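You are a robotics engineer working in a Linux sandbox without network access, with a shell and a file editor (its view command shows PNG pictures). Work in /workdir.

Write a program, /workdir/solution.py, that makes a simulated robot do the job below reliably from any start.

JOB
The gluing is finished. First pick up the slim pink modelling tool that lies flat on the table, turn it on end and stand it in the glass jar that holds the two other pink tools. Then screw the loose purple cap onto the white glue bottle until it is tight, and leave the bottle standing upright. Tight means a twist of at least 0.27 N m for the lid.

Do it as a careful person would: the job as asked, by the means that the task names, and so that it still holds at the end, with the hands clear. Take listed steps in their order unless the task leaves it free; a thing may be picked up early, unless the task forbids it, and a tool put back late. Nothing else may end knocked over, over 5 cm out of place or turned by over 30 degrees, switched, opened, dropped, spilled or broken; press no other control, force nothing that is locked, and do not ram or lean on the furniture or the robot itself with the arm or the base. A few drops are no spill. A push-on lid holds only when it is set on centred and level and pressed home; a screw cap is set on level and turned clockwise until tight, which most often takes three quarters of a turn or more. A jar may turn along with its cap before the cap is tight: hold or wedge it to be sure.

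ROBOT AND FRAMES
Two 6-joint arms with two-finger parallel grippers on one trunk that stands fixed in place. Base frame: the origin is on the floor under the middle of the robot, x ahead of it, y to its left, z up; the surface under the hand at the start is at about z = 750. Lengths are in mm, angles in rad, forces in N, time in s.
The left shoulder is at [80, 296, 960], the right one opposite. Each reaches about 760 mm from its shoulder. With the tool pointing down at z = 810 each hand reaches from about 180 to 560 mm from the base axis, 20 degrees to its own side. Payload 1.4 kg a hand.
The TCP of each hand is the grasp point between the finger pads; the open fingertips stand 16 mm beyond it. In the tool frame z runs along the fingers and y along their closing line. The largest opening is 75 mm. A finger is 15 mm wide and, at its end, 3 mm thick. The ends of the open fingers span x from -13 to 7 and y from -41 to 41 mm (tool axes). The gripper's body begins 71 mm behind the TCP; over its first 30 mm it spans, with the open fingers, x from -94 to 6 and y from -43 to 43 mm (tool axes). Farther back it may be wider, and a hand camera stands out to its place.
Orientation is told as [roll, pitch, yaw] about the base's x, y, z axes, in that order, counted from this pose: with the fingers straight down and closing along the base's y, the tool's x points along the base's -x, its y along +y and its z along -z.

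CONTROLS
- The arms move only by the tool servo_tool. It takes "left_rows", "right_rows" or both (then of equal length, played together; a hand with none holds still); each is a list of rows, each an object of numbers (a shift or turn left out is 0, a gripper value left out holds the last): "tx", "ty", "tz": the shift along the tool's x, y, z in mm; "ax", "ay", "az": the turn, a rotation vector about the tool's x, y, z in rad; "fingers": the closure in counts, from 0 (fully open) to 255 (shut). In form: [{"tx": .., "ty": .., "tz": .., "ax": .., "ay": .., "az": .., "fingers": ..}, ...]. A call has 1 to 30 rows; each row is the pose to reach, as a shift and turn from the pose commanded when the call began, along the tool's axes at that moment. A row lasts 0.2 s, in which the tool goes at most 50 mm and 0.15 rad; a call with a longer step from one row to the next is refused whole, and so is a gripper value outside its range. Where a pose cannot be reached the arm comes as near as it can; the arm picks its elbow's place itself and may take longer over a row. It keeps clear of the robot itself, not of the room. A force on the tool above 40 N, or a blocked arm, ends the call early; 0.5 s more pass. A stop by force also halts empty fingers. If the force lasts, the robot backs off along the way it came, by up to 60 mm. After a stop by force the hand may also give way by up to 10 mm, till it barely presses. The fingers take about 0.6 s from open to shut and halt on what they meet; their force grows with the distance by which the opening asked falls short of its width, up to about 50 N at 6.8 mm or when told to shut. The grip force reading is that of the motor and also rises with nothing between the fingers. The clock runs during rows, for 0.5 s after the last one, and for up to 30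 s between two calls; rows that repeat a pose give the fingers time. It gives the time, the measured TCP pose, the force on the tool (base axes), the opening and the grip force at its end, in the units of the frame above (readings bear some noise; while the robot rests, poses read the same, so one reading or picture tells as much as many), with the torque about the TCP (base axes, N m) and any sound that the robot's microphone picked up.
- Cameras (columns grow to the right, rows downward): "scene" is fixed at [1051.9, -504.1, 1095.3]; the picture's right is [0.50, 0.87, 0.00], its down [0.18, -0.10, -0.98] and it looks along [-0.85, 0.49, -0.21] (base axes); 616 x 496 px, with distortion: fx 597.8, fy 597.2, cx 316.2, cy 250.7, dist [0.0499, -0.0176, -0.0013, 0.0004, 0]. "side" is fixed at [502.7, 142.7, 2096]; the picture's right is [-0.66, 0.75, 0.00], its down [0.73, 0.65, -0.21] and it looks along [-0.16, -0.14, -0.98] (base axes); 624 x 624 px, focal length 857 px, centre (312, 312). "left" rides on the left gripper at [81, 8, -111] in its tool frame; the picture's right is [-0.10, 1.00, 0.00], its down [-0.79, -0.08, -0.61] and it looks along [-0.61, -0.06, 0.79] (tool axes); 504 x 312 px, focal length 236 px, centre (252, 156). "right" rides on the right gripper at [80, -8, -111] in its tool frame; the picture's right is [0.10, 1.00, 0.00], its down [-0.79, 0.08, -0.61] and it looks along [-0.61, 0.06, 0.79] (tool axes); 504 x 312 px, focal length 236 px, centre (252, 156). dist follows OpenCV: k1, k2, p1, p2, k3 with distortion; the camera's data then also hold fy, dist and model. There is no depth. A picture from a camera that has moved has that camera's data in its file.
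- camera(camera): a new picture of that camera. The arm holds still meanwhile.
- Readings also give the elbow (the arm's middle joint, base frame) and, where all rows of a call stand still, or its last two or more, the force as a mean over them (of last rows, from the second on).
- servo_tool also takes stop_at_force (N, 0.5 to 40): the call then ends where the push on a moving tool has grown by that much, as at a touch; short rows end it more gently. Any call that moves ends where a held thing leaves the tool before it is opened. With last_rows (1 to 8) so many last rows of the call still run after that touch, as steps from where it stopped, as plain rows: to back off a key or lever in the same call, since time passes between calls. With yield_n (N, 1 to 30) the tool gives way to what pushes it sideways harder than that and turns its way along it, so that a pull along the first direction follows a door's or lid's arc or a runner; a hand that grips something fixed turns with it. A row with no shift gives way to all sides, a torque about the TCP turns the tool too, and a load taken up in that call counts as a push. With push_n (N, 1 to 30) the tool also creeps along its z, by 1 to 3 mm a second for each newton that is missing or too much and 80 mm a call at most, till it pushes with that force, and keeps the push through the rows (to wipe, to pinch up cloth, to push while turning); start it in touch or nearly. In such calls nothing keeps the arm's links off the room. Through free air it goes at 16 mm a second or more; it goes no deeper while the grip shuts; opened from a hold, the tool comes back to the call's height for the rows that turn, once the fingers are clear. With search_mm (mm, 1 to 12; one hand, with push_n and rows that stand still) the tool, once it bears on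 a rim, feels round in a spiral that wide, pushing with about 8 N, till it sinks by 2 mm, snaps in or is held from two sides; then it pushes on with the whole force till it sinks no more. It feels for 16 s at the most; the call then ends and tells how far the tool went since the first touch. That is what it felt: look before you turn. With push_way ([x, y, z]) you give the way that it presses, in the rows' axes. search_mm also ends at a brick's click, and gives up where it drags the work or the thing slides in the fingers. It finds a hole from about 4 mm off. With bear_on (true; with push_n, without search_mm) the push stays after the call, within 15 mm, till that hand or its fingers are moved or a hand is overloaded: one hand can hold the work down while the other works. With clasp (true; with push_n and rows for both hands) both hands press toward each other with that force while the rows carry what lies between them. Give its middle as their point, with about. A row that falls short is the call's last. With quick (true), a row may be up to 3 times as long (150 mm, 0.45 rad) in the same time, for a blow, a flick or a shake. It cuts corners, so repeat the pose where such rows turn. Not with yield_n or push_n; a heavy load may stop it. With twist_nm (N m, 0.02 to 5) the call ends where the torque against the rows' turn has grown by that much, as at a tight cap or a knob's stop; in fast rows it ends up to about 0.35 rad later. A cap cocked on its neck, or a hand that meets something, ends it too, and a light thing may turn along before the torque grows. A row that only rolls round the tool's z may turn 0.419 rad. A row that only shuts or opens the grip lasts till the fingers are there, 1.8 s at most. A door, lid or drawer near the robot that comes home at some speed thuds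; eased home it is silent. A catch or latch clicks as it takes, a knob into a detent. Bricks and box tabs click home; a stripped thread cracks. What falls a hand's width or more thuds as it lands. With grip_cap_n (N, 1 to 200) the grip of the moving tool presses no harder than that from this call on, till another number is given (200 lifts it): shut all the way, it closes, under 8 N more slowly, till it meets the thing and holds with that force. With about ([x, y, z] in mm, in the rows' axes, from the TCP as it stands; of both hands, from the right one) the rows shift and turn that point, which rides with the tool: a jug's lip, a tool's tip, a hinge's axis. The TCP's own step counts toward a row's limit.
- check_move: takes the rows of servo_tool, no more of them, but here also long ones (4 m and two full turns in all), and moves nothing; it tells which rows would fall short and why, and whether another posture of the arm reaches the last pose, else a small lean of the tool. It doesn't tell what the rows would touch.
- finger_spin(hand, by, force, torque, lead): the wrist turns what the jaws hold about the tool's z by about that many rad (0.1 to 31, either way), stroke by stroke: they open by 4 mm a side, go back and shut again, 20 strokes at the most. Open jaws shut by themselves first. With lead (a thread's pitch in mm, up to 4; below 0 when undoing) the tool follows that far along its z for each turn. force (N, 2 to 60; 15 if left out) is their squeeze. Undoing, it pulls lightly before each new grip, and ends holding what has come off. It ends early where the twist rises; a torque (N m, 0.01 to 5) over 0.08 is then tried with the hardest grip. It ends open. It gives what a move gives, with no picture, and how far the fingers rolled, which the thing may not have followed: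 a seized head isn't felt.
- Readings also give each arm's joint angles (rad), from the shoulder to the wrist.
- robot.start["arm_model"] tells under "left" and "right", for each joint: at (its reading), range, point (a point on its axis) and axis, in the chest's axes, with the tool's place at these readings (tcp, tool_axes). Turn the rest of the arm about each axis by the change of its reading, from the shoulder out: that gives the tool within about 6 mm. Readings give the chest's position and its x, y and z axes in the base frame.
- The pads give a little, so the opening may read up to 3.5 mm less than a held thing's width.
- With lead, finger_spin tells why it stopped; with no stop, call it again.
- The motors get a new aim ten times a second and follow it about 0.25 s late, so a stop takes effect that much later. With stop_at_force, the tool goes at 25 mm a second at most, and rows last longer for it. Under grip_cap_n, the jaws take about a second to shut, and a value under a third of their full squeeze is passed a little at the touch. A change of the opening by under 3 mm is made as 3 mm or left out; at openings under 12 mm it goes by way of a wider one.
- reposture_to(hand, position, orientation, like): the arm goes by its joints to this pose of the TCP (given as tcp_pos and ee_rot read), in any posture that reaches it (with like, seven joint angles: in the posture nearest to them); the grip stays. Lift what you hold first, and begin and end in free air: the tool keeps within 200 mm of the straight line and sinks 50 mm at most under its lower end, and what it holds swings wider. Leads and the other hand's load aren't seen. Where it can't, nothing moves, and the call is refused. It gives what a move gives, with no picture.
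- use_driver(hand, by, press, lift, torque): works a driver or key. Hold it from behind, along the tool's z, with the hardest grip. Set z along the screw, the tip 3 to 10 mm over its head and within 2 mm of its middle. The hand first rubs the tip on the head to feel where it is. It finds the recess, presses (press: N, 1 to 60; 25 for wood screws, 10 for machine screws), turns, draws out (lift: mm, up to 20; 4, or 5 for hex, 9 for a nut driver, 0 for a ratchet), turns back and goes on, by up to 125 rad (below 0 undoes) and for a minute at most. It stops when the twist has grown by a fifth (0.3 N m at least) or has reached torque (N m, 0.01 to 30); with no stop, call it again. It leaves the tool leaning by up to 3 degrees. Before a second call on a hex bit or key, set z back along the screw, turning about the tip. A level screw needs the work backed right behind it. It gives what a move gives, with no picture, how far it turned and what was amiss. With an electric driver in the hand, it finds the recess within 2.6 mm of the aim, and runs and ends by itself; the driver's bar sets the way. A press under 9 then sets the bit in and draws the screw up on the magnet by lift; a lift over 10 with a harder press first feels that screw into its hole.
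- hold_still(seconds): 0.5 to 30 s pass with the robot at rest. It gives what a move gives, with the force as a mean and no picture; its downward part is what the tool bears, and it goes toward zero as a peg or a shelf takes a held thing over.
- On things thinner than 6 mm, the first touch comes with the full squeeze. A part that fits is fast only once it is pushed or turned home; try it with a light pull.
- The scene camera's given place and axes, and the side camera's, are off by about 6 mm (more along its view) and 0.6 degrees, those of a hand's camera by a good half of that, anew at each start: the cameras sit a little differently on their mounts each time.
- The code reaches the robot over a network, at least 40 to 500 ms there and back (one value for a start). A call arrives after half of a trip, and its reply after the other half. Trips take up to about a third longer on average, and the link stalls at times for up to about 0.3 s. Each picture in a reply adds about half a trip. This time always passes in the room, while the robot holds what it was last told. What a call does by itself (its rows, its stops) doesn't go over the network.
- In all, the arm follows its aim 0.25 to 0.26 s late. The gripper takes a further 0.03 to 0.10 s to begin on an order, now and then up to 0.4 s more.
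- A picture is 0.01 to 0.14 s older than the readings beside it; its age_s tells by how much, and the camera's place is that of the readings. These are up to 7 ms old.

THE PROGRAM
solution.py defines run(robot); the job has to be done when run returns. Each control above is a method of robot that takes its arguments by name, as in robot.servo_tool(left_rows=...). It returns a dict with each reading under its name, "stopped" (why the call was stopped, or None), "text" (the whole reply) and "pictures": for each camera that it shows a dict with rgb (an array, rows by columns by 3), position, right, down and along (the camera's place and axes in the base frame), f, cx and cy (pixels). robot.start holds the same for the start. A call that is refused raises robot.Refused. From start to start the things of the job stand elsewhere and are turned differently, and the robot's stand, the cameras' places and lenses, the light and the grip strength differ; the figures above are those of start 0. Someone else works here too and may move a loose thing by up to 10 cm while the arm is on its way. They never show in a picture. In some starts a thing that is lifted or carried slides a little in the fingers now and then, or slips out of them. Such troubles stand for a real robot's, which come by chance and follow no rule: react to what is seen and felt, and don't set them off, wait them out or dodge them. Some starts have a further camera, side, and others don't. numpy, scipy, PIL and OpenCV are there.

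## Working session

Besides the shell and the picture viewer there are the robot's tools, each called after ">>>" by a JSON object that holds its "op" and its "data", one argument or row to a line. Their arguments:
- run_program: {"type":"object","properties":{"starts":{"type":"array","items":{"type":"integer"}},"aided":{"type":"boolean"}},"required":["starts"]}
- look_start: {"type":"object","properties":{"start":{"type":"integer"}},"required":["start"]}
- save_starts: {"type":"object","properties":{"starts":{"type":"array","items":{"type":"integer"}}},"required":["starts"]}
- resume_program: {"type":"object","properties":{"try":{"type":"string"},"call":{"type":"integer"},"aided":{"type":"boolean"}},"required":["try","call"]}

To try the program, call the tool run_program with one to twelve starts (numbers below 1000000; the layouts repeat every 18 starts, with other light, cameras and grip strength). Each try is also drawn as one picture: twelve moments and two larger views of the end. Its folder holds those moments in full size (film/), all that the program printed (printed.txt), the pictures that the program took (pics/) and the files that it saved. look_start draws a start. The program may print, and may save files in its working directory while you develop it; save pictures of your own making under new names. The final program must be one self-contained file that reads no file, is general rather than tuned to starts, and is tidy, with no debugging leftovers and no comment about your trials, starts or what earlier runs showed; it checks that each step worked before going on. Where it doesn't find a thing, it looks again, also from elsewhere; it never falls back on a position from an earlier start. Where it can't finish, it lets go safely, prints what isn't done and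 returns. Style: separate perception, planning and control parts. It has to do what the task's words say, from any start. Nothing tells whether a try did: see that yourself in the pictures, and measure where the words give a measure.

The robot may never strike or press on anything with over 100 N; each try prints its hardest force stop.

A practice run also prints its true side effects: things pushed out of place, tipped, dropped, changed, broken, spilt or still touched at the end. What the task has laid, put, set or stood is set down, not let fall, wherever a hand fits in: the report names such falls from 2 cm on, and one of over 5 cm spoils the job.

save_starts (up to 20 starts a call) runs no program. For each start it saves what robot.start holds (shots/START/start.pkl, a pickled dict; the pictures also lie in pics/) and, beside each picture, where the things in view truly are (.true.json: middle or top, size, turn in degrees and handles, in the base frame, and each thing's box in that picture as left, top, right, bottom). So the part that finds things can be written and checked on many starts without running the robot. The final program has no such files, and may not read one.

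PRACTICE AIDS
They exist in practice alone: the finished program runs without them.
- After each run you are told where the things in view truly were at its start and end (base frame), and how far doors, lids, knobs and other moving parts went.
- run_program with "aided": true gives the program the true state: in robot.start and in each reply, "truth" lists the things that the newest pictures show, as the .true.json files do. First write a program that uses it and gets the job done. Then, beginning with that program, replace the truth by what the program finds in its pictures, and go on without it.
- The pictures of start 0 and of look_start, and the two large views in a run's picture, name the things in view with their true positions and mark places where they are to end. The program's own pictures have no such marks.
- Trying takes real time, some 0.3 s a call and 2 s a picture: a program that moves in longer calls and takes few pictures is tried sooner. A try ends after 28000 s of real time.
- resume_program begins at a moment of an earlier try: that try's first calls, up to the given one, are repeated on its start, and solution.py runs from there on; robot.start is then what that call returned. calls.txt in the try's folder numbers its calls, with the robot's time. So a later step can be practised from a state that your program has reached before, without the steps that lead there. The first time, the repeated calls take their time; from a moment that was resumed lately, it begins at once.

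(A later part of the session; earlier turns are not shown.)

```bash
cd /workdir && cat src/22_things.py
```

```text
# ---------------------------------------------------------------------------
# Perception: the things of the job
# ---------------------------------------------------------------------------

CAP_RADIUS, CAP_HEIGHT = 15.0, 18.0
CAP_SUNK = 14.0                                                  # how far the cap goes down over the neck
BOTTLE_RADIUS, BOTTLE_HEIGHT = 27.0, 153.0
BOTTLE_OUTLINE = [(-38, 27), (-28, 22), (-19, 16), (8, 15)]      # height over the mouth, radius
JAR_RADIUS, JAR_RIM_RADIUS, JAR_HEIGHT = 35.0, 30.5, 114.0
TOOL_LENGTH, TOOL_RADIUS = 163.0, 4.2
SEARCH = PLAN[::2, ::2]
SEARCH_STEP = 2 * PLAN_STEP


def ramp(values, zero, one):
    return np.clip((values - zero) / (one - zero), 0, 1)


def purple(view):
    red, blue, light = cv2.split(view.tint)
    return ramp(blue, 0.1, 0.6) * ramp(red, -0.16, -0.03) * ramp(red, 0.45, 0.32) * ramp(light, 0.7, 0.45)


def pink(view):
    red, blue, _ = cv2.split(view.tint)
    return ramp(red, 0.15, 0.35) * ramp(blue, 0.25, 0.5)


def white(view):
    red, _, light = cv2.split(view.tint)
    return ramp(light, -0.1, 0.5) * ramp(red, 0.1, 0.0) * ramp(red, -0.5, -0.35)


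def lightness(view):
    return view.tint[..., 2].copy()


def blueness(view):
    return ramp(view.tint[..., 1], 0.0, 0.6)


def dark_lines(view):
    light = lightness(view)
    return ramp(cv2.morphologyEx(light, cv2.MORPH_BLACKHAT, np.ones((7, 7), np.uint8)), 0.05, 0.7)


def purple_lines(view):
    """Purple stripes on white."""
    red, blue, light = cv2.split(view.tint)
    kernel = np.ones((9, 9), np.uint8)
    return (ramp(cv2.morphologyEx(light, cv2.MORPH_BLACKHAT, kernel), 0.05, 0.6)
            * ramp(cv2.morphologyEx(red + blue, cv2.MORPH_TOPHAT, kernel), 0.05, 0.3) * ramp(blue, 0.1, 0.3))


def level_map(views, feature, height):
    """A feature's mean over the views, on a level at some height over the table."""
    points, total, count = SEARCH + (height - 1) * UP, 0, 0
    for view in views:
        values, seen = view.sample(feature(view), points)
        weight = seen * ramp(footprint(view, SEARCH), 6, 3)
        total, count = total + values * weight, count + weight
    return (total / (count + min(1.5, 0.15 * len(views)))).astype(np.float32)


def ring_mean(values, inner, outer):
    """Mean of a level map over a ring round each of its cells."""
    span = np.arange(-int(outer / SEARCH_STEP) - 1, int(outer / SEARCH_STEP) + 2) * SEARCH_STEP
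    radius = np.hypot(span, span[:, None])
    kernel = ramp(radius, inner - 1.25, inner + 1.25) * ramp(radius, outer + 1.25, outer - 1.25)
    return cv2.filter2D(values, -1, kernel / kernel.sum())


def peak(scores, near=None, within=130.0):
    """The place and value of a level map's greatest value."""
    if near is not None:
        scores = np.where(np.linalg.norm(SEARCH[..., :2] - near[:2], axis=2) < within, scores, -1)
    cell = np.unravel_index(scores.argmax(), scores.shape)
    return at_height(SEARCH[cell], TABLE_Z), float(scores[cell])


def fit_shape(views, marks, start, spans):
    """Shift a shape until it fits the views best; gives its place and the quality of the fit.

    marks(view) lists (image, points, weights): the weighted image values at the points should sum high.
    """
    parts = []
    for view in views:
        distance = np.linalg.norm(view.camera.p - start)
        for image, points, weights in marks(view):
            seen = view.sample(image, start + points)[1].all(0) if points.size else np.zeros(1, bool)
            if seen.any():
                parts.append((view, image, points[:, seen], np.array(weights), (200 / distance) ** 2, seen.mean()))
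    if not parts:
        return start, 0.0
    steps = np.stack(np.meshgrid(*[np.linspace(-s, s, 7 if s else 1) for s in spans]), -1).reshape(-1, 3)
    place = np.array(start, float)
    for scale in (1, 0.4, 0.15, 0.06):
        places, scores = place + scale * steps, 0
        for view, image, points, weights, trust, share in parts:
            values = view.sample(image, places[:, None] + points.reshape(-1, 3))[0]
            scores = scores + trust * share * values.reshape(len(places), len(weights), -1).mean(2) @ weights
        place = places[scores.argmax()]
    return place, float(scores.max() / sum(part[4] * part[5] for part in parts))


def facing(view, centre, count=32):
    """Outward normals round an upright thing, and how far the camera stands out along each."""
    normals = ring(np.zeros(3), 1, count)
    return normals, normals @ (view.camera.p - centre)


def edge_width(view, centre):
    return 1.1 * np.linalg.norm(view.camera.p - centre) / view.f


def fit_cap(views, foot, spans=(6, 6, 0)):
    """The middle of the underside of the upright cap."""
    def marks(view):
        normals, out = facing(view, foot)
        lift, width = np.where(out > CAP_RADIUS, 0, CAP_HEIGHT)[:, None] * UP, edge_width(view, foot)
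        return [(blueness(view), np.array([normals * (CAP_RADIUS + d) + lift for d in (-width, width)]), (1, -1))]
    return fit_shape(views, marks, foot, spans)


def find_cap(views, near=None):
    top = level_map(views, purple, CAP_HEIGHT)
    foot, score = peak(ring_mean(top, -9, CAP_RADIUS - 2) - ring_mean(top, CAP_RADIUS + 8, CAP_RADIUS + 16), near)
    return fit_cap(views, foot)[0] if score > 0.4 else None


def fit_bottle(views, mouth, spans=(6, 6, 6)):
    """The middle of the bottle's open mouth."""
    def marks(view):
        normals, out = facing(view, mouth)
        stripes, light, width = purple_lines(view), lightness(view), edge_width(view, mouth)
        return [(0.6 * light, np.array([normals * (9.8 + d) for d in (-width, width)]), (-1, 1)),
                (stripes, normals[None, out > 14] * 14.3 - 19 * UP, (1,)),
                (stripes, normals[None, out > 60] * BOTTLE_RADIUS - 66 * UP, (1,))]
    return fit_shape(views, marks, mouth, spans)


def fit_capped(views, mouth, spans=(6, 6, 4)):
    """The same with the cap on."""
    def marks(view):
        normals, out = facing(view, mouth)
        lift, width = (np.where(out > CAP_RADIUS, 0, CAP_HEIGHT)[:, None] - CAP_SUNK) * UP, edge_width(view, mouth)
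        return [(purple(view), np.array([normals * (CAP_RADIUS + d) + lift for d in (-width, width)]), (1, -1)),
                (purple_lines(view), normals[None, out > 60] * BOTTLE_RADIUS - 66 * UP, (1,))]
    return fit_shape(views, marks, mouth, spans)


def fit_band(view, mouth):
    """The same from the purple band round its body, seen from the side."""
    def marks(view):
        ahead, width = azimuth(view.camera.p - mouth), edge_width(view, mouth)
        face = np.array([heading(ahead + angle) for angle in np.linspace(-1.1, 1.1, 12)]) * BOTTLE_RADIUS
        edge = np.arccos(BOTTLE_RADIUS / apart(view.camera.p, mouth))
        sides = np.array([heading(ahead + side * edge) for side in (-1, 1)])
        return [(purple(view), np.array([face + (rise - 66) * UP for rise in (-7, -3, 3, 7)]), (-0.3, 0.3, 0.3, -0.3)),
                (purple(view), np.array([sides * (BOTTLE_RADIUS + d) - 66 * UP for d in (-width, width)]), (0.4, -0.4))]
    for span in (14, 8, 6):
        mouth, quality = fit_shape([view], marks, mouth, (span, span, span))
    return mouth, quality


def is_capped(views, mouth):
    top = ring(mouth + (CAP_HEIGHT - CAP_SUNK) * UP, CAP_RADIUS / 2)[None]
    values, seen = map(np.array, zip(*(view.sample(purple(view), top) for view in views)))
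    return (values * seen).sum() > 0.5 * seen.sum()


def find_bottle(views, near=None):
    stripes = (ring_mean(level_map(views, purple_lines, BOTTLE_HEIGHT - 66), BOTTLE_RADIUS - 3, BOTTLE_RADIUS + 3)
               + ring_mean(level_map(views, purple_lines, BOTTLE_HEIGHT - 19), 12, 17))
    body = ring_mean(level_map(views, white, BOTTLE_HEIGHT - 40), -9, BOTTLE_RADIUS - 5)
    foot, score = peak(stripes * body, near)
    DBG['bottle'] = score, peak(np.where(np.linalg.norm(SEARCH - foot, axis=2) > 30, stripes * body, 0))[1]
    mouth = foot + BOTTLE_HEIGHT * UP
    return (fit_capped if is_capped(views, mouth) else fit_bottle)(views, mouth)[0] if score > 0.05 else None


def fit_jar(views, rim, spans=(6, 6, 5)):
    """The middle of the jar's rim."""
    def marks(view):
        return [(dark_lines(view), ring(np.zeros(3), JAR_RIM_RADIUS, 48)[None], (1,))]
    return fit_shape(views, marks, rim, spans)


def find_jar(views, near=None):
    lines = level_map(views, dark_lines, JAR_HEIGHT)
    rim = ring_mean(lines, JAR_RIM_RADIUS - 2, JAR_RIM_RADIUS + 2) - ring_mean(lines, 37, 44)
    tools = sum(ring_mean(level_map(views, pink, height) ** 2, -9, JAR_RIM_RADIUS) for height in (70, 95, 120))
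    foot, score = peak(rim * np.sqrt(tools.clip(0)), near)
    DBG['jar'] = score, peak(np.where(np.linalg.norm(SEARCH - foot, axis=2) > 12, rim * np.sqrt(tools.clip(0)), 0))[1]
    return fit_jar(views, foot + JAR_HEIGHT * UP)[0] if score > 0.04 else None


class Rod:
    """Where the modelling tool is: its middle, and the direction of its length."""

    def __init__(self, centre, axis):
        self.centre, self.axis = np.array(centre, float), unit(np.array(axis, float))

    def at(self, along):
        return self.centre + np.multiply.outer(along, self.axis)

    def seen_from(self, pose):
        return Rod(pose.local(self.centre), self.axis @ pose.R)

    def out_of(self, pose):
        return Rod(pose.world(self.centre), pose.R @ self.axis)


def rosy(view):
    red, blue, _ = cv2.split(view.tint)
    return ramp(blue + 0.7 * red, 0.08, 0.5) * ramp(red, -0.1, 0.05)


def cross_sections(view, points, axis, offsets):
    """Redness and blueness at offsets across a thin line, less those of its flanks; and where it is in view."""
    image = view.tint[..., :2].clip([-0.15, -0.1], [0.3, 0.4]).astype(np.float32)
    across = unit(np.cross(axis, points.reshape(-1, 3).mean(0) - view.camera.p))
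    values, seen = zip(*(view.sample(image, points + offset * across) for offset in (-8, 8, *offsets)))
    lit = view.sample(lightness(view), points)[0] > -0.75            # not hidden by a hand's dark fingers
    return np.array(values[2:]) - (values[0] + values[1]) / 2, np.all(seen[2:], 0) & lit


def tool_parts(along):
    """One on the tool's pink handle, and one on all of it with its white ends."""
    return np.stack([ramp(abs(along), 45, 42), ramp(abs(along), TOOL_LENGTH / 2 + 1, TOOL_LENGTH / 2 - 6)], -1)


def swing_rod(views, trusts, rod, sideways, sway):
    """The rod with both its ends shifted sideways, by up to `sway`, to where it fits the views best."""
    along, offsets = np.arange(-78.0, 79, 3), np.linspace(-sway, sway, 17)
    look = tool_parts(along) @ [[0.17, 0.05], [-0.08, 0.11]]
    shifts = np.array(list(product(offsets, repeat=len(sideways)))) @ sideways
    shifts = shifts[np.linalg.norm(shifts, axis=1) < sway + 1e-6]
    lines = np.array(list(product(offsets, repeat=2))) @ [0.5 - along / 156, 0.5 + along / 156]
    scores = -6e-4 * cdist(shifts, shifts) ** 2 - 1e-4 * cdist(shifts, -shifts)
    for view, trust in zip(views, trusts):
        across = unit(np.cross(rod.axis, rod.centre - view.camera.p))
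        values, seen = cross_sections(view, rod.at(along) + np.multiply.outer(lines, across), rod.axis, (-3, -1, 1, 3))
        table = ((values.mean(0) * look).sum(2) * seen).sum(1).reshape(17, 17)
        index = 8 + 8 * (shifts @ across) / sway
        scores += trust * ndimage.map_coordinates(table, np.meshgrid(index, index, indexing="ij"), order=1, mode="nearest")
    ends = rod.at([-78, 78]) + shifts[list(np.unravel_index(scores.argmax(), scores.shape))]
    return Rod(ends.mean(0), ends[1] - ends[0])


def fit_tool(views, rod, sideways, sway=8.0, slide=20.0):
    """Swing a rod's ends in the `sideways` directions and slide it till it fits; gives it and the fit's quality."""
    trusts = [(200 / np.linalg.norm(view.camera.p - rod.centre)) ** 2 for view in views]
    for scale in (1, 0.4, 0.15):
        rod = swing_rod(views, trusts, rod, sideways, scale * sway)
        along, total, weight = np.arange(-115.0, 116), 0, 1e-6
        for view, trust in zip(views, trusts):
            values, seen = cross_sections(view, rod.at(along)[None], rod.axis, (-3, -1.5, 0, 1.5, 3))
            total, weight = total + trust * seen.T * ramp(values.max(0)[0], 0.03, 0.11), weight + trust * seen.T
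        profile, weight = ndimage.grey_closing(total / weight, (7, 1)), weight.clip(0, 1)
        shifts = np.arange(-slide, slide + 0.1, 0.5)
        misses = (weight * (profile - tool_parts(along - shifts[:, None])) ** 2).sum((1, 2))
        shift = shifts[(misses + 0.003 * shifts ** 2).argmin()]
        rod = Rod(rod.at(shift), rod.axis)
    blank = (weight * (tool_parts(along - shift) ** 2 + profile ** 2)).sum()
    return rod, float((blank - misses.min()) / (blank + 12))


def find_tool(views, near=None):
    """The tool where it lies flat on the table."""
    ridge = cv2.morphologyEx(level_map(views, rosy, TOOL_RADIUS), cv2.MORPH_TOPHAT, np.ones((7, 7), np.uint8))
    span, found = np.arange(-18, 19) * SEARCH_STEP, []
    for angle in np.radians(np.arange(0, 180, 4)):
        along, across = (span[:, None] * np.cos(a) + span * np.sin(a) for a in (angle, angle + np.pi / 2))
        line, flanks = ((abs(along) < 42) * ramp(abs(abs(across) - offset), 3.5, 1) for offset in (0, 10))
        kernel = line / line.sum() - flanks / flanks.sum()
        found.append((*peak(cv2.filter2D(np.sqrt(ridge), -1, kernel), near), angle))
    foot, score, angle = max(found, key=lambda row: row[1])
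    rod, quality = fit_tool(views, Rod(foot + TOOL_RADIUS * UP, heading(angle)), [heading(angle + np.pi / 2)])
    DBG['tool'] = score, max([0]+[r[1] for r in found if apart(r[0], foot) > 50]), quality
    return rod if score > 0.3 and quality > 0.78 else None


DBG={}
```

```bash
cd /workdir && cat src/23_heights.py src/25_scene.py src/30_space.py src/35_plans.py
```

```text
# ---------------------------------------------------------------------------
# Perception: the heights of everything else
# ---------------------------------------------------------------------------

SHRINK = 0.6                                                     # size of the pictures used for stereo
SWEEP = TABLE_Z + 380 - 1 / np.linspace(1 / 386, 1 / 135, 96)    # heights that stereo tries
LEVELS = TABLE_Z + CELL * np.arange(100)
GRID = np.stack(np.broadcast_arrays(MAP_X[:, None], MAP_Y, 0.0), -1)


def level_homography(view, z):
    """From (x, y, 1) on a level to the pixels of a shrunk view."""
    lens = np.array([[view.f, 0, view.centre[0] + 0.5], [0, view.f, view.centre[1] + 0.5], [0, 0, 1]])
    shrink = np.array([[SHRINK, 0, -0.5], [0, SHRINK, -0.5], [0, 0, 1]])
    return shrink @ lens @ view.camera.R.T @ np.c_[np.eye(3)[:, :2], z * UP - view.camera.p]


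def shrunk(view):
    light = cv2.resize(view.logs[..., 2] + 0.5 * view.logs[..., 0], None, None, SHRINK, SHRINK, cv2.INTER_AREA)
    return light, cv2.resize(view.free, light.shape[::-1], interpolation=cv2.INTER_NEAREST)


def stereo_points(view, others):
    """Base-frame points on the edges in a view, by matching them with other views."""
    light, free = shrunk(view)
    edges = np.nonzero(cv2.Canny((light * 50).clip(0, 255).astype(np.uint8), 10, 22, L2gradient=True) * free)

    def local_mean(image):
        return cv2.blur(image, (5, 5))[edges]

    mean = local_mean(light)
    variance = local_mean(light * light) - mean ** 2
    scores = np.zeros((len(others), len(SWEEP), len(mean)), np.float32)
    for j, other in enumerate(others):
        images = shrunk(other)
        for k, z in enumerate(SWEEP):
            warp = level_homography(other, z) @ np.linalg.inv(level_homography(view, z))
            copy, seen = (cv2.warpPerspective(image, warp, light.shape[::-1], flags=cv2.WARP_INVERSE_MAP | way)
                          for image, way in zip(images, (cv2.INTER_LINEAR, cv2.INTER_NEAREST)))
            level = local_mean(copy)
            spread = variance + local_mean(copy * copy) - level ** 2 + 0.25 * (mean - level) ** 2 + 1e-3
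            scores[j, k] = 2 * seen[edges] * (local_mean(copy * light) - mean * level) / spread
    scores = np.sort(scores, 0)[-2:].mean(0)
    best, top = scores.argmax(0), scores.max(0)
    rival = np.where(abs(np.arange(len(SWEEP))[:, None] - best) > 4, scores, 0).max(0)
    points = view.on_level((np.c_[edges[::-1]] + 0.5) / SHRINK - 0.5, SWEEP[best][:, None])
    return points[(top > 0.62) & (top > rival + 0.05) & (top > scores[:3].max(0) + 0.08)]


def stereo_solids(views):
    """Cells (x, y, level) in which several views agree on an edge."""
    clouds = []
    for view in views:
        baselines = np.array([np.linalg.norm(other.camera.p - view.camera.p) for other in views])
        clouds.append(stereo_points(view, [views[i] for i in baselines.argsort() if baselines[i] > 35][:6]))
    points = np.vstack(clouds)
    points = points[sum(cKDTree(cloud).query(points)[0] < 4.5 for cloud in clouds) >= 3]
    cells = np.round((points - GRID[0, 0] - TABLE_Z * UP) / CELL).astype(int)
    solid = np.zeros(GRID.shape[:2] + LEVELS.shape, bool)
    solid[tuple(cells[((cells >= 0) & (cells < solid.shape)).all(1)].T)] = True
    return solid


def thin_things(view):
    """Where a view differs from its close surroundings."""
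    image = (view.logs * [100, 100, 45] + [128, 128, 0]).clip(0, 255).astype(np.uint8)
    contrast = np.linalg.norm(cv2.GaussianBlur(image.astype(np.float32), (0, 0), 0.7) - cv2.medianBlur(image, 21), axis=2)
    return cv2.dilate(ramp(contrast, 6, 14), np.ones((3, 3), np.uint8))


def rods(views, solid):
    """Cells of thin things that rise from tall solids: nearly every view shows something there."""
    votes, count = np.zeros((2,) + solid.shape, np.float32)
    for view in views:
        image = thin_things(view)
        for k in np.flatnonzero((LEVELS > TABLE_Z + 95) & (LEVELS < TABLE_Z + 245)):
            values, seen = view.sample(image, GRID + LEVELS[k] * UP)
            seen &= np.linalg.norm(GRID + LEVELS[k] * UP - view.camera.p, axis=2) < 430
            votes[..., k] += seen * values
            count[..., k] += seen
    parts = ndimage.label(votes > 0.74 * (count + 1.5), np.ones((3, 3, 3)))[0]
    return np.isin(parts, parts[solid & (parts > 0)])


def height_map(views):
    solid = stereo_solids(views)
    heights = ((solid | rods(views, solid)) * LEVELS).max(2).clip(TABLE_Z)
    tall = np.where(heights > TABLE_Z + 190, heights, 0)         # fewer views see these: give them room
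    return np.maximum(ndimage.grey_closing(heights, 3), ndimage.maximum_filter(tall, 7))


def bare_map(views, shade):
    """Cells in which the table looks bare, or at most `shade` darker."""
    votes, points = 0, GRID + TABLE_Z * UP
    for view in views:
        values, seen = view.sample(cv2.GaussianBlur(view.tint, (0, 0), 1), points)
        red, blue, light = cv2.split(values)
        bare = (np.hypot(red, blue) < 0.1 + 0.15 * shade) & (light < 0.45) & (light > -shade)
        votes = votes + (seen & (footprint(view, points) < 3)) * np.where(bare, 1, -0.6)
    return votes > 0


def litter_map(views):
    """Cells in which something thin lies on the table, such as a cord."""
    points, votes, count = GRID + (TABLE_Z + 1) * UP, 0, 0
    for view in views:
        values, seen = view.sample(cv2.dilate(thin_things(view) * (view.tint[..., 2] > 0), np.ones((3, 3))), points)
        seen &= footprint(view, points) < 3
        votes, count = votes + seen * values, count + seen
    return votes > 0.5 * (count + 1)


def large_parts(cells, least):
    parts = ndimage.label(cells, np.ones((3, 3)))[0]
    return cells & (np.bincount(parts.ravel())[parts] >= least)


def table_top(views):
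    """The cells that lie on the table."""
    large = large_parts(ndimage.binary_opening(bare_map(views, 0.4), np.ones((7, 7))), 600)
    outline = cv2.convexHull(cv2.findNonZero(large.astype(np.uint8)))
    return cv2.fillConvexPoly(np.zeros(large.shape, np.uint8), outline, 1) > 0


def jar_contents(views, rim):
    """Points on the pink tools that stand in the jar, counted from the middle of its rim."""
    across, down = np.arange(-39, 40, 3.0), np.arange(8 - JAR_HEIGHT, 40, 3.0)
    points = np.stack(np.meshgrid(across, across, down), -1)
    samples = [view.sample(pink(view), rim + points) for view in views]
    share = sum(values * seen for values, seen in samples) / (1 + sum(seen for _, seen in samples))
    return points[share > 0.6 * share.max()]
class Scene:
    """What is known of the table: the job's things, and the heights of all else."""

    def __init__(self, views):
        self.tool, self.jar = find_tool(views), find_jar(views)
        self.cap, self.bottle = find_cap(views), find_bottle(views)
        self.capped = self.bottle is not None and is_capped(views, self.bottle)
        top = table_top(views)
        self.bare = top & ~large_parts(~bare_map(views, 0.9) | litter_map(views), 18)
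        self.clutter = np.where(ndimage.binary_dilation(top, iterations=4), height_map(views), TABLE_Z)
        self.jar_tools, self.jar_tips = np.zeros((2, 0, 3))
        if self.jar is not None:
            self.jar_tools = jar_contents(views, self.jar)
            tips = within(self.jar, 50) & (self.clutter > self.jar[2] + 22)
            self.jar_tips = (GRID + self.clutter[..., None] * UP)[tips] - self.jar
        for place, radius in ((self.jar, 50), (self.cap, 26), (self.bottle, 38)):
            if place is not None:
                fringe = within(place, radius + 7) & (self.clutter > TABLE_Z + 70) & (place is self.bottle)
                self.clutter[within(place, radius) | fringe] = TABLE_Z
                self.bare[within(place, radius)] = True
        if self.tool is not None:
            for place in self.tool.at(np.arange(-80, 81, 8)):
                self.bare[within(place, 11)] = True
        self.clutter[~large_parts(self.clutter > TABLE_Z + 6, 7)] = TABLE_Z
        self.bare = ~large_parts(~self.bare, 7)

    def heights(self, without=""):
        """The map of heights with the job's standing things drawn in."""
        columns = []
        if self.jar is not None:
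            columns += [(self.jar + 4 * UP, JAR_RADIUS)] + [(self.jar + tip, 3) for tip in self.jar_tips]
        if self.cap is not None and "cap" not in without:
            columns.append((self.cap + CAP_HEIGHT * UP, CAP_RADIUS))
        if self.bottle is not None and "bottle" not in without:
            columns += [(self.bottle + rise * UP, radius) for rise, radius in BOTTLE_OUTLINE]
        heights = self.clutter.copy()
        for top, radius in columns:
            heights = np.maximum(heights, within(top, radius) * top[2])
        return heights

    def bare_room(self, without=""):
        """How far each cell is from anything that is not bare table, in mm."""
        return ndimage.distance_transform_edt(self.bare & (self.heights(without) < TABLE_Z + 6), CELL) - CELL / 2


def within(place, radius):
    """The cells round a place."""
    return np.hypot(GRID[..., 0] - place[0], GRID[..., 1] - place[1]) <= radius


def read_map(values, points):
    cells = (np.asarray(points)[..., :2] - GRID[0, 0, :2]) / CELL
    return ndimage.map_coordinates(values, np.moveaxis(cells, -1, 0), order=1)
# ---------------------------------------------------------------------------
# Planning: the shapes of the arms, the free space, and routes through it
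# ---------------------------------------------------------------------------

def beads(a, b, radius, step):
    """Spheres (x, y, z, r) strung from a to b."""
    a, b = np.array(a, float), np.array(b, float)
    share = np.linspace(0, 1, int(np.ceil(np.linalg.norm(b - a) / step)) + 1)[:, None]
    return np.c_[a + share * (b - a), np.full(len(share), radius)]


# the finger on the +y side when shut: at each z, how far it reaches along -x and along +y
FINGER = np.vstack([beads([7, y, z], [back, y, z], 0, 12)
                    for z, back, thick in [(16, -10, 3), (6, -17, 4), (-5, -26, 7), (-15, -37, 10), (-25, -48, 14),
                                           (-33, -59, 18), (-41, -72, 23), (-49, -100, 29), (-66, -100, 29)]
                    for y in (0, thick)])
HAND_BODY = np.vstack([beads([-84, y, -78], [-4, y, -78], 14, 16) for y in (-33, -11, 11, 33)]
                      + [beads([-44, 0, -100], [-44, 0, -180], 30, 16), [[-82, 0, -102, 19]]])
NOTHING = np.zeros((0, 4))


def fingers(gap):
    finger = FINGER + [0, gap / 2, 0, 0]
    return np.vstack([finger, finger * [1, -1, 1, 1]])


class Body:
    """An arm, its hand and the hand's load as spheres that ride on the links."""

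    def __init__(self, arm, gap, load=NOTHING):
        chain, box = arm.chain, arm.camera.world([0, 0, -11])
        self.arm = arm
        self.hand = np.vstack([load, fingers(gap), HAND_BODY, [[*box, 19]], beads([-16, 0, -130], box, 6, 12)])
        motor = chain.home.world(chain.wrist) + chain.axes[4] * chain.signs[4] * 52
        parts = {5: np.c_[chain.home.world(self.hand[:, :3]), self.hand[:, 3]],
                 3: np.vstack([[[*motor, 41]], beads(chain.points[3], motor, 36, 30)]),
                 2: np.vstack([[[*chain.points[3], 46]], beads(chain.points[2], chain.points[3], 38, 35)])}
        spheres = np.vstack(list(parts.values()))
        self.centres, self.radii = spheres[:, :3], spheres[:, 3]
        self.joint = np.repeat(list(parts), [len(part) for part in parts.values()])
        self.tips = np.flatnonzero((self.hand[:, 2] > -20) | (np.arange(len(self.hand)) < len(load)))

    def at(self, path):
        """The spheres' centres for each set of joint angles."""
        chain, params, path = self.arm.chain, self.arm.params, np.array(path)
        angles = path + self.arm.offsets(path, params) - chain.q0
        centres = np.repeat(self.centres[None], len(path), 0)
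        for j in reversed(range(6)):
            R, end = Rotation.from_rotvec(-angles[:, j, None] * chain.axes[j]).as_matrix(), (self.joint >= j).sum()
            centres[:, :end] = (centres[:, :end] - chain.points[j]) @ R + chain.points[j]
        return centres + params[6:9]

    def spheres(self, q):
        return np.c_[self.at([q])[0], self.radii]


def sphere_gap(a, b):
    return float((cdist(a[:, :3], b[:, :3]) - a[:, 3:] - b[:, 3]).min())


class Space:
    """Distances to whatever stands on the table, and to the spheres of the other arm."""

    def __init__(self, heights, spheres=NOTHING):
        solid = (LEVELS <= heights[..., None]) & (heights[..., None] > TABLE_Z + 2.5 * CELL)
        for x, y, z, radius in spheres:
            rows, columns = np.nonzero(within((x, y), radius + CELL))
            centres = GRID[rows, columns, None] + LEVELS[:, None] * UP
            solid[rows, columns] |= np.linalg.norm(centres - [x, y, z], axis=2) < max(radius - CELL / 2, CELL)
        self.field = ndimage.distance_transform_edt(~solid, CELL).astype(np.float32) - CELL / 2

    def distances(self, points):
        cells = (points - GRID[0, 0] - TABLE_Z * UP) / CELL
        return ndimage.map_coordinates(self.field, np.moveaxis(cells, -1, 0), order=1, cval=200.0)

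    def gaps(self, body, path, touching=False):
        """The least room round a body for each set of joint angles; `touching` tips may be on the table."""
        centres = body.at(path)
        heights = centres[..., 2] - TABLE_Z
        heights[:, body.tips] += 200 * touching
        return (np.minimum(self.distances(centres), heights) - body.radii).min(1)

    def room(self, body, poses, touching=False):
        """The least room at some hand poses; very negative where the arm does not reach one."""
        path = []
        for pose in poses:
            path.append(body.arm.solve(pose))
            if body.arm.slack(path[-1]) < 0.04:
                return -999.0
        return float(self.gaps(body, path, touching).min())


LEVERS = np.array([450, 450, 350, 250, 200, 130])     # about how far the hand goes for each joint's rad


def filled(corners, step=9.0):
    """Joint angles at short steps through some corners."""
    return np.vstack([np.linspace(a, b, 2 + int(np.linalg.norm((b - a) * LEVERS) / step))[1:]
                      for a, b in zip(corners, corners[1:])])


def route(body, space, start, goal, wanted=32.0):
    """Corners of a short way in joint space that keeps well clear of everything, or None."""
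    def cost(vias):
        corners = np.vstack([start, vias, goal])
        lack = (wanted - space.gaps(body, filled(corners))).clip(0)
        return np.linalg.norm(np.diff(corners, axis=0) * LEVERS, axis=1).sum() + (lack ** 3).sum() / 40 + 4 * lack.max() ** 2

    if space.gaps(body, filled([start, goal])).min() > wanted:
        return [goal]
    lowest, highest = (body.arm.chain.limits + [0.05, -0.05]).T
    lowest[2] = 0.5
    guesses = [start + np.outer(shares, goal - start) - np.outer([0.7, 1, 1, 0.7], lift) * size
               for shares in ([0, 0.2, 0.8, 1], [0.2, 0.4, 0.6, 0.8]) for size in (0, 0.12, 0.25, 0.45)
               for lift in ([0, 1, 0, 0, 0, 0], [0, 1, -0.4, -0.6, 0, 0])]
    best, vias = min(((cost(v), v) for v in np.clip(guesses, lowest, highest)), key=lambda pair: pair[0])
    random = np.random.default_rng(0)
    for spread in np.geomspace(35, 5, 350):
        change = random.normal(size=6) * (random.random(6) < 0.6) * spread / LEVERS
        trial = np.clip(vias + np.outer(random.random(4) < 0.4, change), lowest, highest)
        if (value := cost(trial)) < best:
            best, vias = value, trial
    ends, least = space.gaps(body, [start, goal]).min(), space.gaps(body, filled([start, *vias, goal])).min()
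    return [*vias, goal] if least > min(ends - 3, 6) else None
# ---------------------------------------------------------------------------
# Planning: where to look from
# ---------------------------------------------------------------------------

# bearing from the arm's base toward the other side, radius, height, outward tilt, twist, finger gap
SURVEY = [(-8, 280, 1025, 6, 0, 75), (-5, 370, 1030, 14, 15, 75), (-2, 430, 1040, 20, 60, 75),
          (8, 430, 1040, 20, 100, 75), (20, 440, 1030, 18, 108, 0), (28, 470, 1035, 22, 70, 0),
          (22, 370, 1025, 13, 45, 0), (16, 290, 1020, 6, 15, 0), (18, 220, 1020, 2, -5, 0),
          (42, 260, 1020, 4, 0, 0), (36, 360, 1030, 14, 0, 0), (42, 440, 1030, 19, -15, 0),
          (52, 470, 1030, 22, -65, 0), (56, 430, 1030, 15, -105, 0), (40, 470, 1035, 22, -105, 0),
          (22, 440, 1035, 20, -100, 0)]
PARKED = (-22, 260, 1070, 18, 0)


def posture(arm, bearing, radius, z, tilt, twist):
    """Joint angles for a hand pose told about the arm's own base, alike for both sides."""
    inward = -np.sign(arm.chain.base[1])
    az = inward * np.radians(bearing)
    R = hand_axes(az, np.radians(tilt)) @ turn([0, 0, -inward * np.radians(twist)])
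    return arm.solve(Pose(at_height(arm.chain.base + radius * heading(az), z), R))


def straight(arm, a, b, step=10.0):
    """Joint angles along a straight move, or None if it leaves the arm's range."""
    length = max(np.linalg.norm(b.p - a.p), 150 * np.linalg.norm(rotvec(a.R.T @ b.R)))
    path = [arm.solve(a.toward(b, share)) for share in np.linspace(0, 1, 2 + int(length / step))[1:]]
    return path if min(map(arm.slack, path)) > 0 else None


def sees(camera, space, target):
    """Whether a point is in the part of the picture that shut fingers leave free, with nothing before it."""
    x, y, depth = camera.local(target)
    framed = abs(x) < 0.8 * depth and -0.5 * depth < y < min(1.2 * abs(x) - 0.3 * depth, 0.25 * depth)
    return framed and space.distances(np.linspace(camera.p, target + 45 * unit(camera.p - target), 25)).min() > 3


def viewpoints(body, space, targets, count):
    """Joint angles from which a hand's camera sees some points, close by and from different sides."""
    arm, found, chosen = body.arm, [], []
    for bearing, radius, tilt, twist in product(range(-15, 60, 8), range(240, 520, 45), (2, 22), range(-110, 111, 22)):
        q = posture(arm, bearing, radius, 1030, tilt + (radius - 235) / 11, twist)
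        if arm.slack(q) > 0.05:
            camera = arm.camera_pose(q)
            offset = camera.p - np.mean(targets, 0)
            if unit(offset)[2] < 0.8 and all(sees(camera, space, t) for t in targets) and space.gaps(body, [q])[0] > 32:
                found.append((q, offset))

    def worth(index):
        offset = found[index][1]
        return min([0.5] + [np.linalg.norm(unit(offset) - unit(other)) for _, other in chosen]) / np.linalg.norm(offset)

    while found and len(chosen) < count:
        chosen.append(found.pop(max(range(len(found)), key=worth)))
    return sorted((q for q, _ in chosen), key=lambda q: q[5])
```

```bash
cd /workdir && cat src/36_toolplans.py src/37_capplans.py src/40_control.py
```

```text
# ---------------------------------------------------------------------------
# Planning: the modelling tool
# ---------------------------------------------------------------------------

TOOL_GAP = 23.0             # opening of the fingers round the tool
TOOL_END_GRIP = 36.0        # how far from its middle the tool is held to stand it in the jar
HOVER = 40.0                # height from which a hand goes straight down to a grip
AMPLE = 12.0                # more room than this is no better


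class ToolGrip:
    """A way to hold the lying tool: the hand's body toward one end, and its camera toward the other."""

    def __init__(self, way, along, pitch, roll):
        self.way, self.along, self.pitch, self.roll = way, along, np.radians(pitch), np.radians(roll)

    def pose(self, rod, rise=0.0):
        axis = self.way * rod.axis
        R = turn(self.roll * axis) @ hand_axes(azimuth(axis), self.pitch)
        lowest = (fingers(2 * TOOL_RADIUS)[:, :3] @ R[2]).min()
        return Pose.placing([-1.5, 0, 12], rod.at(self.way * self.along), R).shifted(
            (rise - lowest - TOOL_RADIUS + R[2] @ [-1.5, 0, 12]) * UP)

    def held(self, rod):
        """The tool in the hand's frame, its axis toward the short end."""
        return Rod(rod.centre, self.way * rod.axis).seen_from(self.pose(rod))

    def room(self, body, space, rod):
        return space.room(body, [self.pose(rod, rise) for rise in (HOVER, 0)], touching=True)


def tool_spheres(held):
    return beads(*held.at([-TOOL_LENGTH / 2, TOOL_LENGTH / 2]), TOOL_RADIUS, 10)


def jar_slot(scene):
    """A nearly upright place in the jar that is clear of the other tools and leans away from them."""
    others = cKDTree(np.vstack([scene.jar_tools, [0, 0, 999]]))
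    slots = []
    for bearing, swing in product(np.radians(np.arange(0, 360, 10)), np.radians([-30, 30])):
        foot, neck = 16 * heading(bearing) - (JAR_HEIGHT - 6) * UP, 18 * heading(bearing + swing)
        distances = others.query(np.linspace(foot, neck, 12)[2:])[0].clip(1, 18)
        slots.append((np.mean(distances ** -2), foot, neck))
    _, foot, neck = min(slots, key=first)
    return Rod(scene.jar + foot + TOOL_LENGTH / 2 * unit(neck - foot), neck - foot)


def holding(held, rod, yaw):
    """The hand pose, pointing toward `yaw`, that has the held tool at a nearly upright place."""
    def frame(axis, ahead):
        side = unit(np.cross(axis, ahead))
        return np.array([axis, side, np.cross(axis, side)]).T
    return Pose.placing(held.centre, rod.centre, frame(rod.axis, heading(yaw)) @ frame(held.axis, UP).T)


def plan_insertion(arm, space, scene, held, slot):
    """Room, and the hand's poses over the jar, down in it, and drawn back from it."""
    body, best = Body(arm, TOOL_GAP), (-999.0, None)
    body.radii[body.tips] = -30                # the fingertips are meant to come close to the rim
    sunk = holding(held, slot, 0).world(FINGER[FINGER[:, 2] > -30, :3])[:, 2].min() - (scene.jar[2] + 9)
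    place = Rod(slot.at(max(-sunk, 0)), slot.axis)
    entry = scene.jar + 0.4 * at_height(slot.centre - scene.jar, 0) + 24 * UP
    radial = azimuth(scene.jar - arm.chain.base)
    for swing in np.radians(np.arange(-50, 51, 10)):
        down = holding(held, place, radial + swing)
        over = down.shifted(entry - place.at(-TOOL_LENGTH / 2))
        back = down.shifted(-65 * heading(radial + swing) + 12 * UP)
        room = space.room(body, [over.toward(down, share) for share in (1, 0, 0.3, 0.6)] + [back])
        best = max(best, (min(room, 30) - 6 * abs(swing), (over, down, back)), key=first)
    return best


def first(pair):
    return pair[0]


def end_grips(arm, space, scene):
    """Grips near either end of the tool, each with what it costs at the jar."""
    grips, slot = [], jar_slot(scene)
    for pitch in (-14, -9, -3, 3):
        held = ToolGrip(1, TOOL_END_GRIP, pitch, 0).held(scene.tool)
        cost = max(AMPLE + 6 - plan_insertion(arm, space, scene, held, slot)[0], 0)
        grips += [(cost + abs(roll) / 8, ToolGrip(way, TOOL_END_GRIP, pitch, roll))
                  for way, roll in product((1, -1), (0, -6, 6, -12, 12)) if cost < 25]
    least = min((cost for cost, _ in grips), default=0)
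    return [(cost - least, grip) for cost, grip in grips]


def laying_places(scene):
    """Bare places for the tool, each with the effort of getting it there."""
    bare, rod, places = scene.bare_room(), scene.tool, []
    for x, y, swing in product(*[np.arange(-150, 151, 10)] * 2, np.radians(np.arange(-90, 91, 10))):
        place = Rod(rod.centre + [x, y, 0], heading(azimuth(rod.axis) + swing))
        if read_map(bare, place.centre[None])[0] > 5:
            spare = read_map(bare, place.at(np.linspace(-82, 82, 21))).min()
            if spare > 5:
                places.append((np.hypot(x, y) / 40 + 3 * abs(swing) + max(12 - spare, 0) / 2, place))
    return sorted(places, key=first)[:700]


def plan_tool(arm, scene, enough):
    """The grip to take; and, if the tool cannot be taken by an end where it lies, how and where to lay it down."""
    space, body = Space(scene.heights()), Body(arm, TOOL_GAP)
    ends = end_grips(arm, space, scene)

    def rate(grips, rod):
        return [(min(grip.room(body, space, rod), AMPLE) - cost, grip) for cost, grip in grips]

    def best(grips, rod):
        return max(rate(grips, rod), key=first, default=(-999.0, None))

    plans = [(*best(ends, scene.tool), None)]
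    if plans[0][0] < enough:
        grips = [(abs(along) / 25 + (abs(pitch) + abs(roll)) / 8, ToolGrip(way, along, pitch, roll)) for way, along, pitch, roll
                 in product((1, -1), range(-36, 25, 6), (-10, 0, 10, 20, 30), (0, -6, 6, -12, 12))]
        takes = sorted(rate(grips, scene.tool), key=first)[-25:]
        places = [(best(ends, place)[0] - effort, place) for effort, place in laying_places(scene)]
        for (worth, place), (taking, grip) in product(sorted(places, key=first)[-12:], takes):
            laying, lay = best([(abs(roll) / 8, ToolGrip(grip.way, grip.along, np.degrees(grip.pitch), roll))
                                for roll in (0, -6, 6, -12, 12)], place)
            marks = [worth, taking, laying]
            plans.append((min(marks) + np.mean(marks) / 4, grip, (lay, place)))
    worth, grip, relay = max(plans, key=first)
    DBG['plan'] = plans[0][0], worth, len(ends)
    return (grip, relay) if worth > -4 else (None, None)
# ---------------------------------------------------------------------------
# Planning: the cap and the bottle
# ---------------------------------------------------------------------------

CAP_GAP, BOTTLE_GAP = 42.0, 70.0        # openings of the fingers round the cap and round the bottle
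PINCH = np.array([-1.0, 0.0, 9.0])      # the point between the fingers that lies on the cap's axis
CAP_HOVER = 30.0                        # height from which the hand goes straight down to the cap on the bottle
CAP_ASIDE = 26.0                        # how far aside the held cap lets the camera see the bottle's mouth
CAP_LOAD = np.array([[*PINCH, CAP_RADIUS + 2]])
DABS = np.vstack([0 * UP, ring(0 * UP, 1.2, 6), ring(0 * UP, 2.4, 11)])     # where to try for the neck
YAWS = np.radians(np.arange(-180, 180, 5))


def cap_grip(foot, yaw, pitch):
    """The hand's pose round an upright cap, with the fingertips just short of its underside."""
    R = hand_axes(yaw, pitch)
    reach = ((FINGER[:, :3] - PINCH) @ -R[2]).max()
    return Pose.placing(PINCH, foot + (reach + 2.5) * UP, R)


def yaw_rooms(body, space, foot, pitch, rises, aside=0.0, others=NOTHING):
    """For each yaw of a grip on the cap: the room round the hand at some heights over it, and the wrist's roll."""
    rooms, rolls = np.full(len(YAWS), -999.0), np.zeros(len(YAWS))
    for i, yaw in enumerate(YAWS):
        poses = [cap_grip(foot + rise * UP + aside * heading(yaw), yaw, pitch) for rise in rises]
        rooms[i] = space.room(body, poses, touching=True)
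        if rooms[i] > -999:
            q = body.arm.solve(poses[0])
            rolls[i] = q[5]
            if len(others) and rooms[i] > -5:
                rooms[i] = min(rooms[i], sphere_gap(body.spheres(q), others))
    return rooms, rolls


def plan_pick(arm, scene):
    """The pitch and yaw with which to take the cap, and the yaw with which to set it on."""
    body, plans = Body(arm, CAP_GAP), []
    round_cap, round_bottle = Space(scene.heights("cap")), Space(scene.heights("cap bottle"))
    for pitch in np.radians([0, -10, 10, -20, 20, -30]):
        taking = yaw_rooms(body, round_cap, scene.cap, pitch, (0, HOVER, 2.5 * HOVER))[0]
        setting = np.minimum(yaw_rooms(body, round_bottle, scene.bottle, pitch, (-CAP_SUNK, 20))[0],
                             yaw_rooms(body, round_bottle, scene.bottle, pitch, (20,), CAP_ASIDE)[0])
        for i in taking.argsort()[-6:]:
            worths = setting.clip(None, 25) - 2 * abs(wrap(YAWS - YAWS[i]))
            worth = min(taking[i], 22, setting.max()) + worths.max() / 5 - 12 * abs(pitch)
            plans.append((worth, (pitch, YAWS[i], YAWS[worths.argmax()])))
    worth, plan = max(plans, key=first)
    DBG['pick'] = worth
    return plan if worth > -4 else None


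class Stroke:
    """A clockwise sweep of the hand round the cap."""

    def __init__(self, pitch, yaw, sweep):
        self.pitch, self.yaw, self.sweep = pitch, yaw, sweep

    def pose(self, foot, turned=0.0):
        return cap_grip(foot, self.yaw - turned, self.pitch)


def plan_stroke(body, space, foot, pitches, sweeps, others=NOTHING):
    """Room, worth and the best stroke of one of some pitches and sweeps (both in degrees)."""
    plans = []
    for pitch in np.radians(pitches):
        rooms, rolls = yaw_rooms(body, space, foot, pitch, (0,), others=others)
        starts = np.minimum(rooms, yaw_rooms(body, space, foot, pitch, (CAP_HOVER,))[0])
        for i, sweep in product(np.flatnonzero(starts > -20), sweeps):
            passed = (i - np.arange(sweep // 5 + 1)) % len(YAWS)
            if abs(np.diff(rolls[passed])).max() < 0.5:
                room = min(starts[i], rooms[passed].min())
                worth = min(room, 18) + 6 * np.log(sweep / max(sweeps)) - 6 * abs(pitch)
                plans.append((worth, room, Stroke(pitch, YAWS[i], np.radians(sweep))))
    return max(plans, key=first, default=(-999.0, -999.0, None))


class Hold:
    """A way for a nearly level hand to take the bottle round its body."""

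    def __init__(self, yaw, tilt, height):
        self.yaw, self.R, self.height = yaw, hand_axes(yaw, np.pi / 2 - tilt), height

    def pose(self, mouth):
        return Pose.placing([-2, 0, 6], mouth + (self.height - BOTTLE_HEIGHT) * UP, self.R)

    def way_in(self, mouth):
        """Poses from well above and behind the bottle to the hold."""
        return [self.pose(mouth).shifted(rise * UP - back * heading(self.yaw))
                for rise, back in ((130, 80), (75, 65), (35, 50), (12, 28), (0, 0))]


def standing_places(scene):
    """Places for the bottle's mouth, each with the effort of getting it there."""
    bare, places = scene.bare_room("cap bottle"), []
    room = ndimage.distance_transform_edt(scene.heights("cap bottle") < TABLE_Z + 6, CELL) - CELL / 2
    for x, y in product(np.arange(-144, 145, 12), repeat=2):
        place, length = scene.bottle + [x, y, 0], np.hypot(x, y)
        way = read_map(room, np.linspace(scene.bottle, place, 15)) - BOTTLE_RADIUS
        if length == 0 or read_map(bare, place[None])[0] > BOTTLE_RADIUS + 3 and way.min() > min(way[0] - 1, 7):
            places.append((2 * (length > 0) + length / 50, place))
    return places


def plan_tightening(holder, turner, scene):
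    """Where to stand the bottle, how one arm holds it there, and the stroke of the other."""
    space, holds, plans = Space(scene.heights("cap bottle")), [], []
    holding_body, turning_body = Body(holder, BOTTLE_GAP), Body(turner, CAP_GAP)
    for effort, place in standing_places(scene):
        radial, rated = azimuth(place - holder.chain.base), []
        for swing, (tilt, height) in product(np.arange(-21, 36, 7), ((8, 96), (14, 85), (20, 76), (24, 70))):
            hold = Hold(radial + np.radians(swing), np.radians(tilt), height)
            room = space.room(holding_body, [hold.pose(place)])
            if room > 0:
                room = min(room, space.room(holding_body, hold.way_in(place)))
            rated.append((min(room, 18) - effort - max(tilt - 20, 0) * 1.5, room, place, hold))
        holds += sorted(rated, key=first)[-3:]
    for worth, room, place, hold in sorted(holds, key=first)[-40:]:
        if room > -3:
            turning, turn_room, stroke = plan_stroke(turning_body, space, place - CAP_SUNK * UP, (-20, -30, -40, -50),
                                                     (20, 30, 45, 60), holding_body.spheres(holder.solve(hold.pose(place))))
            if stroke is not None:
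                way = [stroke.pose(mouth - CAP_SUNK * UP) for mouth in np.linspace(scene.bottle, place, 6)]
                least = min(room, turn_room, space.room(turning_body, way + [way[0].shifted(CAP_HOVER * UP)]))
                plans.append((worth + turning + 2 * min(least, 18), least, (place, hold, stroke), (room, turn_room, least)))
    worth, room, plan, rooms = max(plans, key=first, default=(0, -999.0, None, 0))
    DBG['tight'] = rooms
    return plan if room > -3 else None
# ---------------------------------------------------------------------------
# Control: one arm
# ---------------------------------------------------------------------------

FRICTION = np.array([3, 10, 7, 5, 3, 5]) / 1000      # how far each joint trails its aim, in rad
STIFFNESS = np.array([80, 80, 80, 10, 10, 10.0])     # N m per rad


class Setback(Exception):
    """A step did not go as planned."""


class Link:
    """The robot, with its latest readings."""

    def __init__(self, robot):
        self.robot, self.readings = robot, dict(robot.start)

    def call(self, control, **arguments):
        try:
            reply = getattr(self.robot, control)(**arguments)
        except self.robot.Refused as refusal:
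            raise Setback(f"a call was refused: {refusal}") from refusal
        self.readings.update(reply)
        return reply


def camera_place(picture):
    axes = np.array([picture["right"], picture["down"], picture["along"]]).T
    return Pose(picture["position"], Rotation.from_matrix(axes).as_matrix())


class Hand:
    """Moves one arm in true (calibrated) coordinates and takes its pictures."""

    def __init__(self, link, name):
        self.link, self.name = link, name
        self.command = self.read_pose()
        camera = camera_place(link.robot.start["pictures"][name])
        self.arm = Arm(name, link.robot.start, Pose(self.command.local(camera.p), self.command.R.T @ camera.R))
        self.load = NOTHING                              # spheres of what the fingers hold
        self.contact, self.press = np.zeros(3), 0.0      # where the hand bears down, and how hard
        self.sag, self.touching = np.zeros(6), False     # how far the joints hang from their aim in free air
        self.way_out = []                                # poses that lead out of a tight place

    def read(self, key):
        return self.link.readings[f"{self.name}_{key}"]

    def read_pose(self):
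        return Pose(self.read("tcp_pos"),
                    Rotation.from_euler("xyz", self.read("ee_rot")).as_matrix() @ POINTING_DOWN)

    def _joints(self, nominal):
        q = self.arm.chain.inverse(nominal)
        return np.array(self.read("joint angles"))[JOINTS] if q is None else q

    @property
    def q(self):
        return self._joints(self.read_pose())

    @property
    def aim(self):
        """The joint angles last commanded."""
        return self._joints(self.command)

    @property
    def pose(self):
        return self.arm.pose(self.q)

    @property
    def gap(self):
        return self.read("finger_gap")

    @property
    def body(self):
        return Body(self.arm, self.gap, self.load)

    @property
    def spheres(self):
        return self.body.spheres(self.q)

    def _send(self, poses, gap=None, **options):
        """Play nominal poses as rows."""
        for index in range(0, len(poses), 30):
            batch, rows = poses[index:index + 30], []
            for pose in batch:
                step = np.r_[self.command.local(pose.p), rotvec(self.command.R.T @ pose.R)]
                rows.append(dict(zip(("tx", "ty", "tz", "ax", "ay", "az"), map(float, step))))
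                if gap is not None:
                    rows[-1]["fingers"] = float(np.clip(255 - 3.33 * gap, 0, 255) if gap < 75 else 0)
            reply = self.link.call("servo_tool", **{self.name + "_rows": rows}, **options)
            if reply["stopped"] or "out of reach" in reply["text"]:
                self.command, self.press = self.read_pose(), 0.0
                raise Setback(f"the {self.name} arm stopped: {reply['stopped'] or 'out of reach'}")
            self.command = batch[-1]

    def _strain(self, q, press):
        """How far the aim must lie past the joints for the fingers to press down with a force."""
        pose, points, axes = self.arm.links(q)
        return np.cross(axes, pose.world(self.contact) - points) @ (-press * UP) / 1000 / STIFFNESS

    def follow(self, path, speed=140.0, rest=1, press=0.0, **options):
        """Go through joint angles at up to `speed` mm/s, leading each joint by its friction."""
        chain, q = self.arm.chain, self.q
        corners = np.array([q, *path])
        marks = np.r_[0, np.cumsum([chain.travel(a, b) + 1e-6 for a, b in zip(corners, corners[1:])])]
        count = max(int(marks[-1] / (0.2 * speed)) + (4 if marks[-1] > 12 else 1), int(abs(press - self.press) / 2))
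        pace = np.minimum(np.minimum(np.arange(count) + 1.0, 0.7 * np.arange(count, 0, -1) - 0.3), 2.5)
        lead, poses = self.aim - q - self._strain(q, self.press), []
        if not self.touching:
            self.sag = lead - lead.clip(-FRICTION, FRICTION)
        for share in np.cumsum(pace) / pace.sum():
            previous, q = q, np.array([np.interp(share * marks[-1], marks, joint) for joint in corners.T])
            bias = self.sag * np.exp(-share * marks[-1] / 150)
            lead = (lead + 3 * (q - previous)).clip(bias - FRICTION, bias + FRICTION)
            poses.append(chain.forward(q + lead + self._strain(q, self.press + share * (press - self.press))))
        self.press, self.touching = press, False
        self._send(poses + poses[-1:] * rest, **options)

    def line(self, *targets, speed=60.0, **options):
        """Go straight from pose to pose."""
        parts = [straight(self.arm, a, b) for a, b in zip((self.pose,) + targets, targets)]
        if None in parts:
            raise Setback(f"the {self.name} arm does not reach a pose")
        self.follow(sum(parts, []), speed, **options)

    def settle(self, target, within=1.0, **options):
        """Go straight to a pose and work off what the soft joints leave of the way."""
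        for _ in range(5):
            here = self.pose
            if np.linalg.norm(here.p - target.p) < within and np.linalg.norm(rotvec(here.R.T @ target.R)) < 0.012 * within:
                break
            self.line(target, speed=40, **options)

    def probe(self, *targets):
        """Go through some poses and down to the last; tells whether the hand stays short of it, bearing on something."""
        self.line(*targets, speed=25, rest=2)
        self.touching = True
        return self.pose.p[2] > targets[-1].p[2] + 2.3

    def touch_down(self, target, beyond):
        """Go down to a pose and at most `beyond` mm on; tells whether the hand met something."""
        return any(self.probe(target.shifted(-depth * UP)) for depth in np.arange(3, beyond + 1, 3))

    def withdraw(self):
        poses, self.way_out = self.way_out, []
        if poses:
            self.line(*poses)

    def travel(self, goal, space, **options):
        """Go to joint angles or to a pose, round everything that is in the way."""
        self.withdraw()
        goal = self.arm.solve(goal) if isinstance(goal, Pose) else goal
        path = None if goal is None else route(self.body, space, self.q, goal)
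        if path is None:
            raise Setback(f"the {self.name} arm finds no clear way")
        self.follow(path, 110 if len(self.load) else 140, **options)

    def open(self, gap):
        self.load = NOTHING
        self._send([self.command] * 3, gap=gap)

    def close(self, force):
        self._send([self.command] * 6, gap=0, grip_cap_n=force)

    def holds(self, width):
        return -4 < self.gap - width < 3

    def check_grip(self, width, thing):
        if not self.holds(width):
            raise Setback(f"the {thing} is not in the {self.name} hand")

    def look(self):
        picture = self.link.robot.camera(camera=self.name)["pictures"][self.name]
        camera, mount = camera_place(picture), self.arm.camera
        return View(picture, self.arm, self._joints(Pose.placing(mount.p, camera.p, camera.R @ mount.R.T)), self.gap)
```

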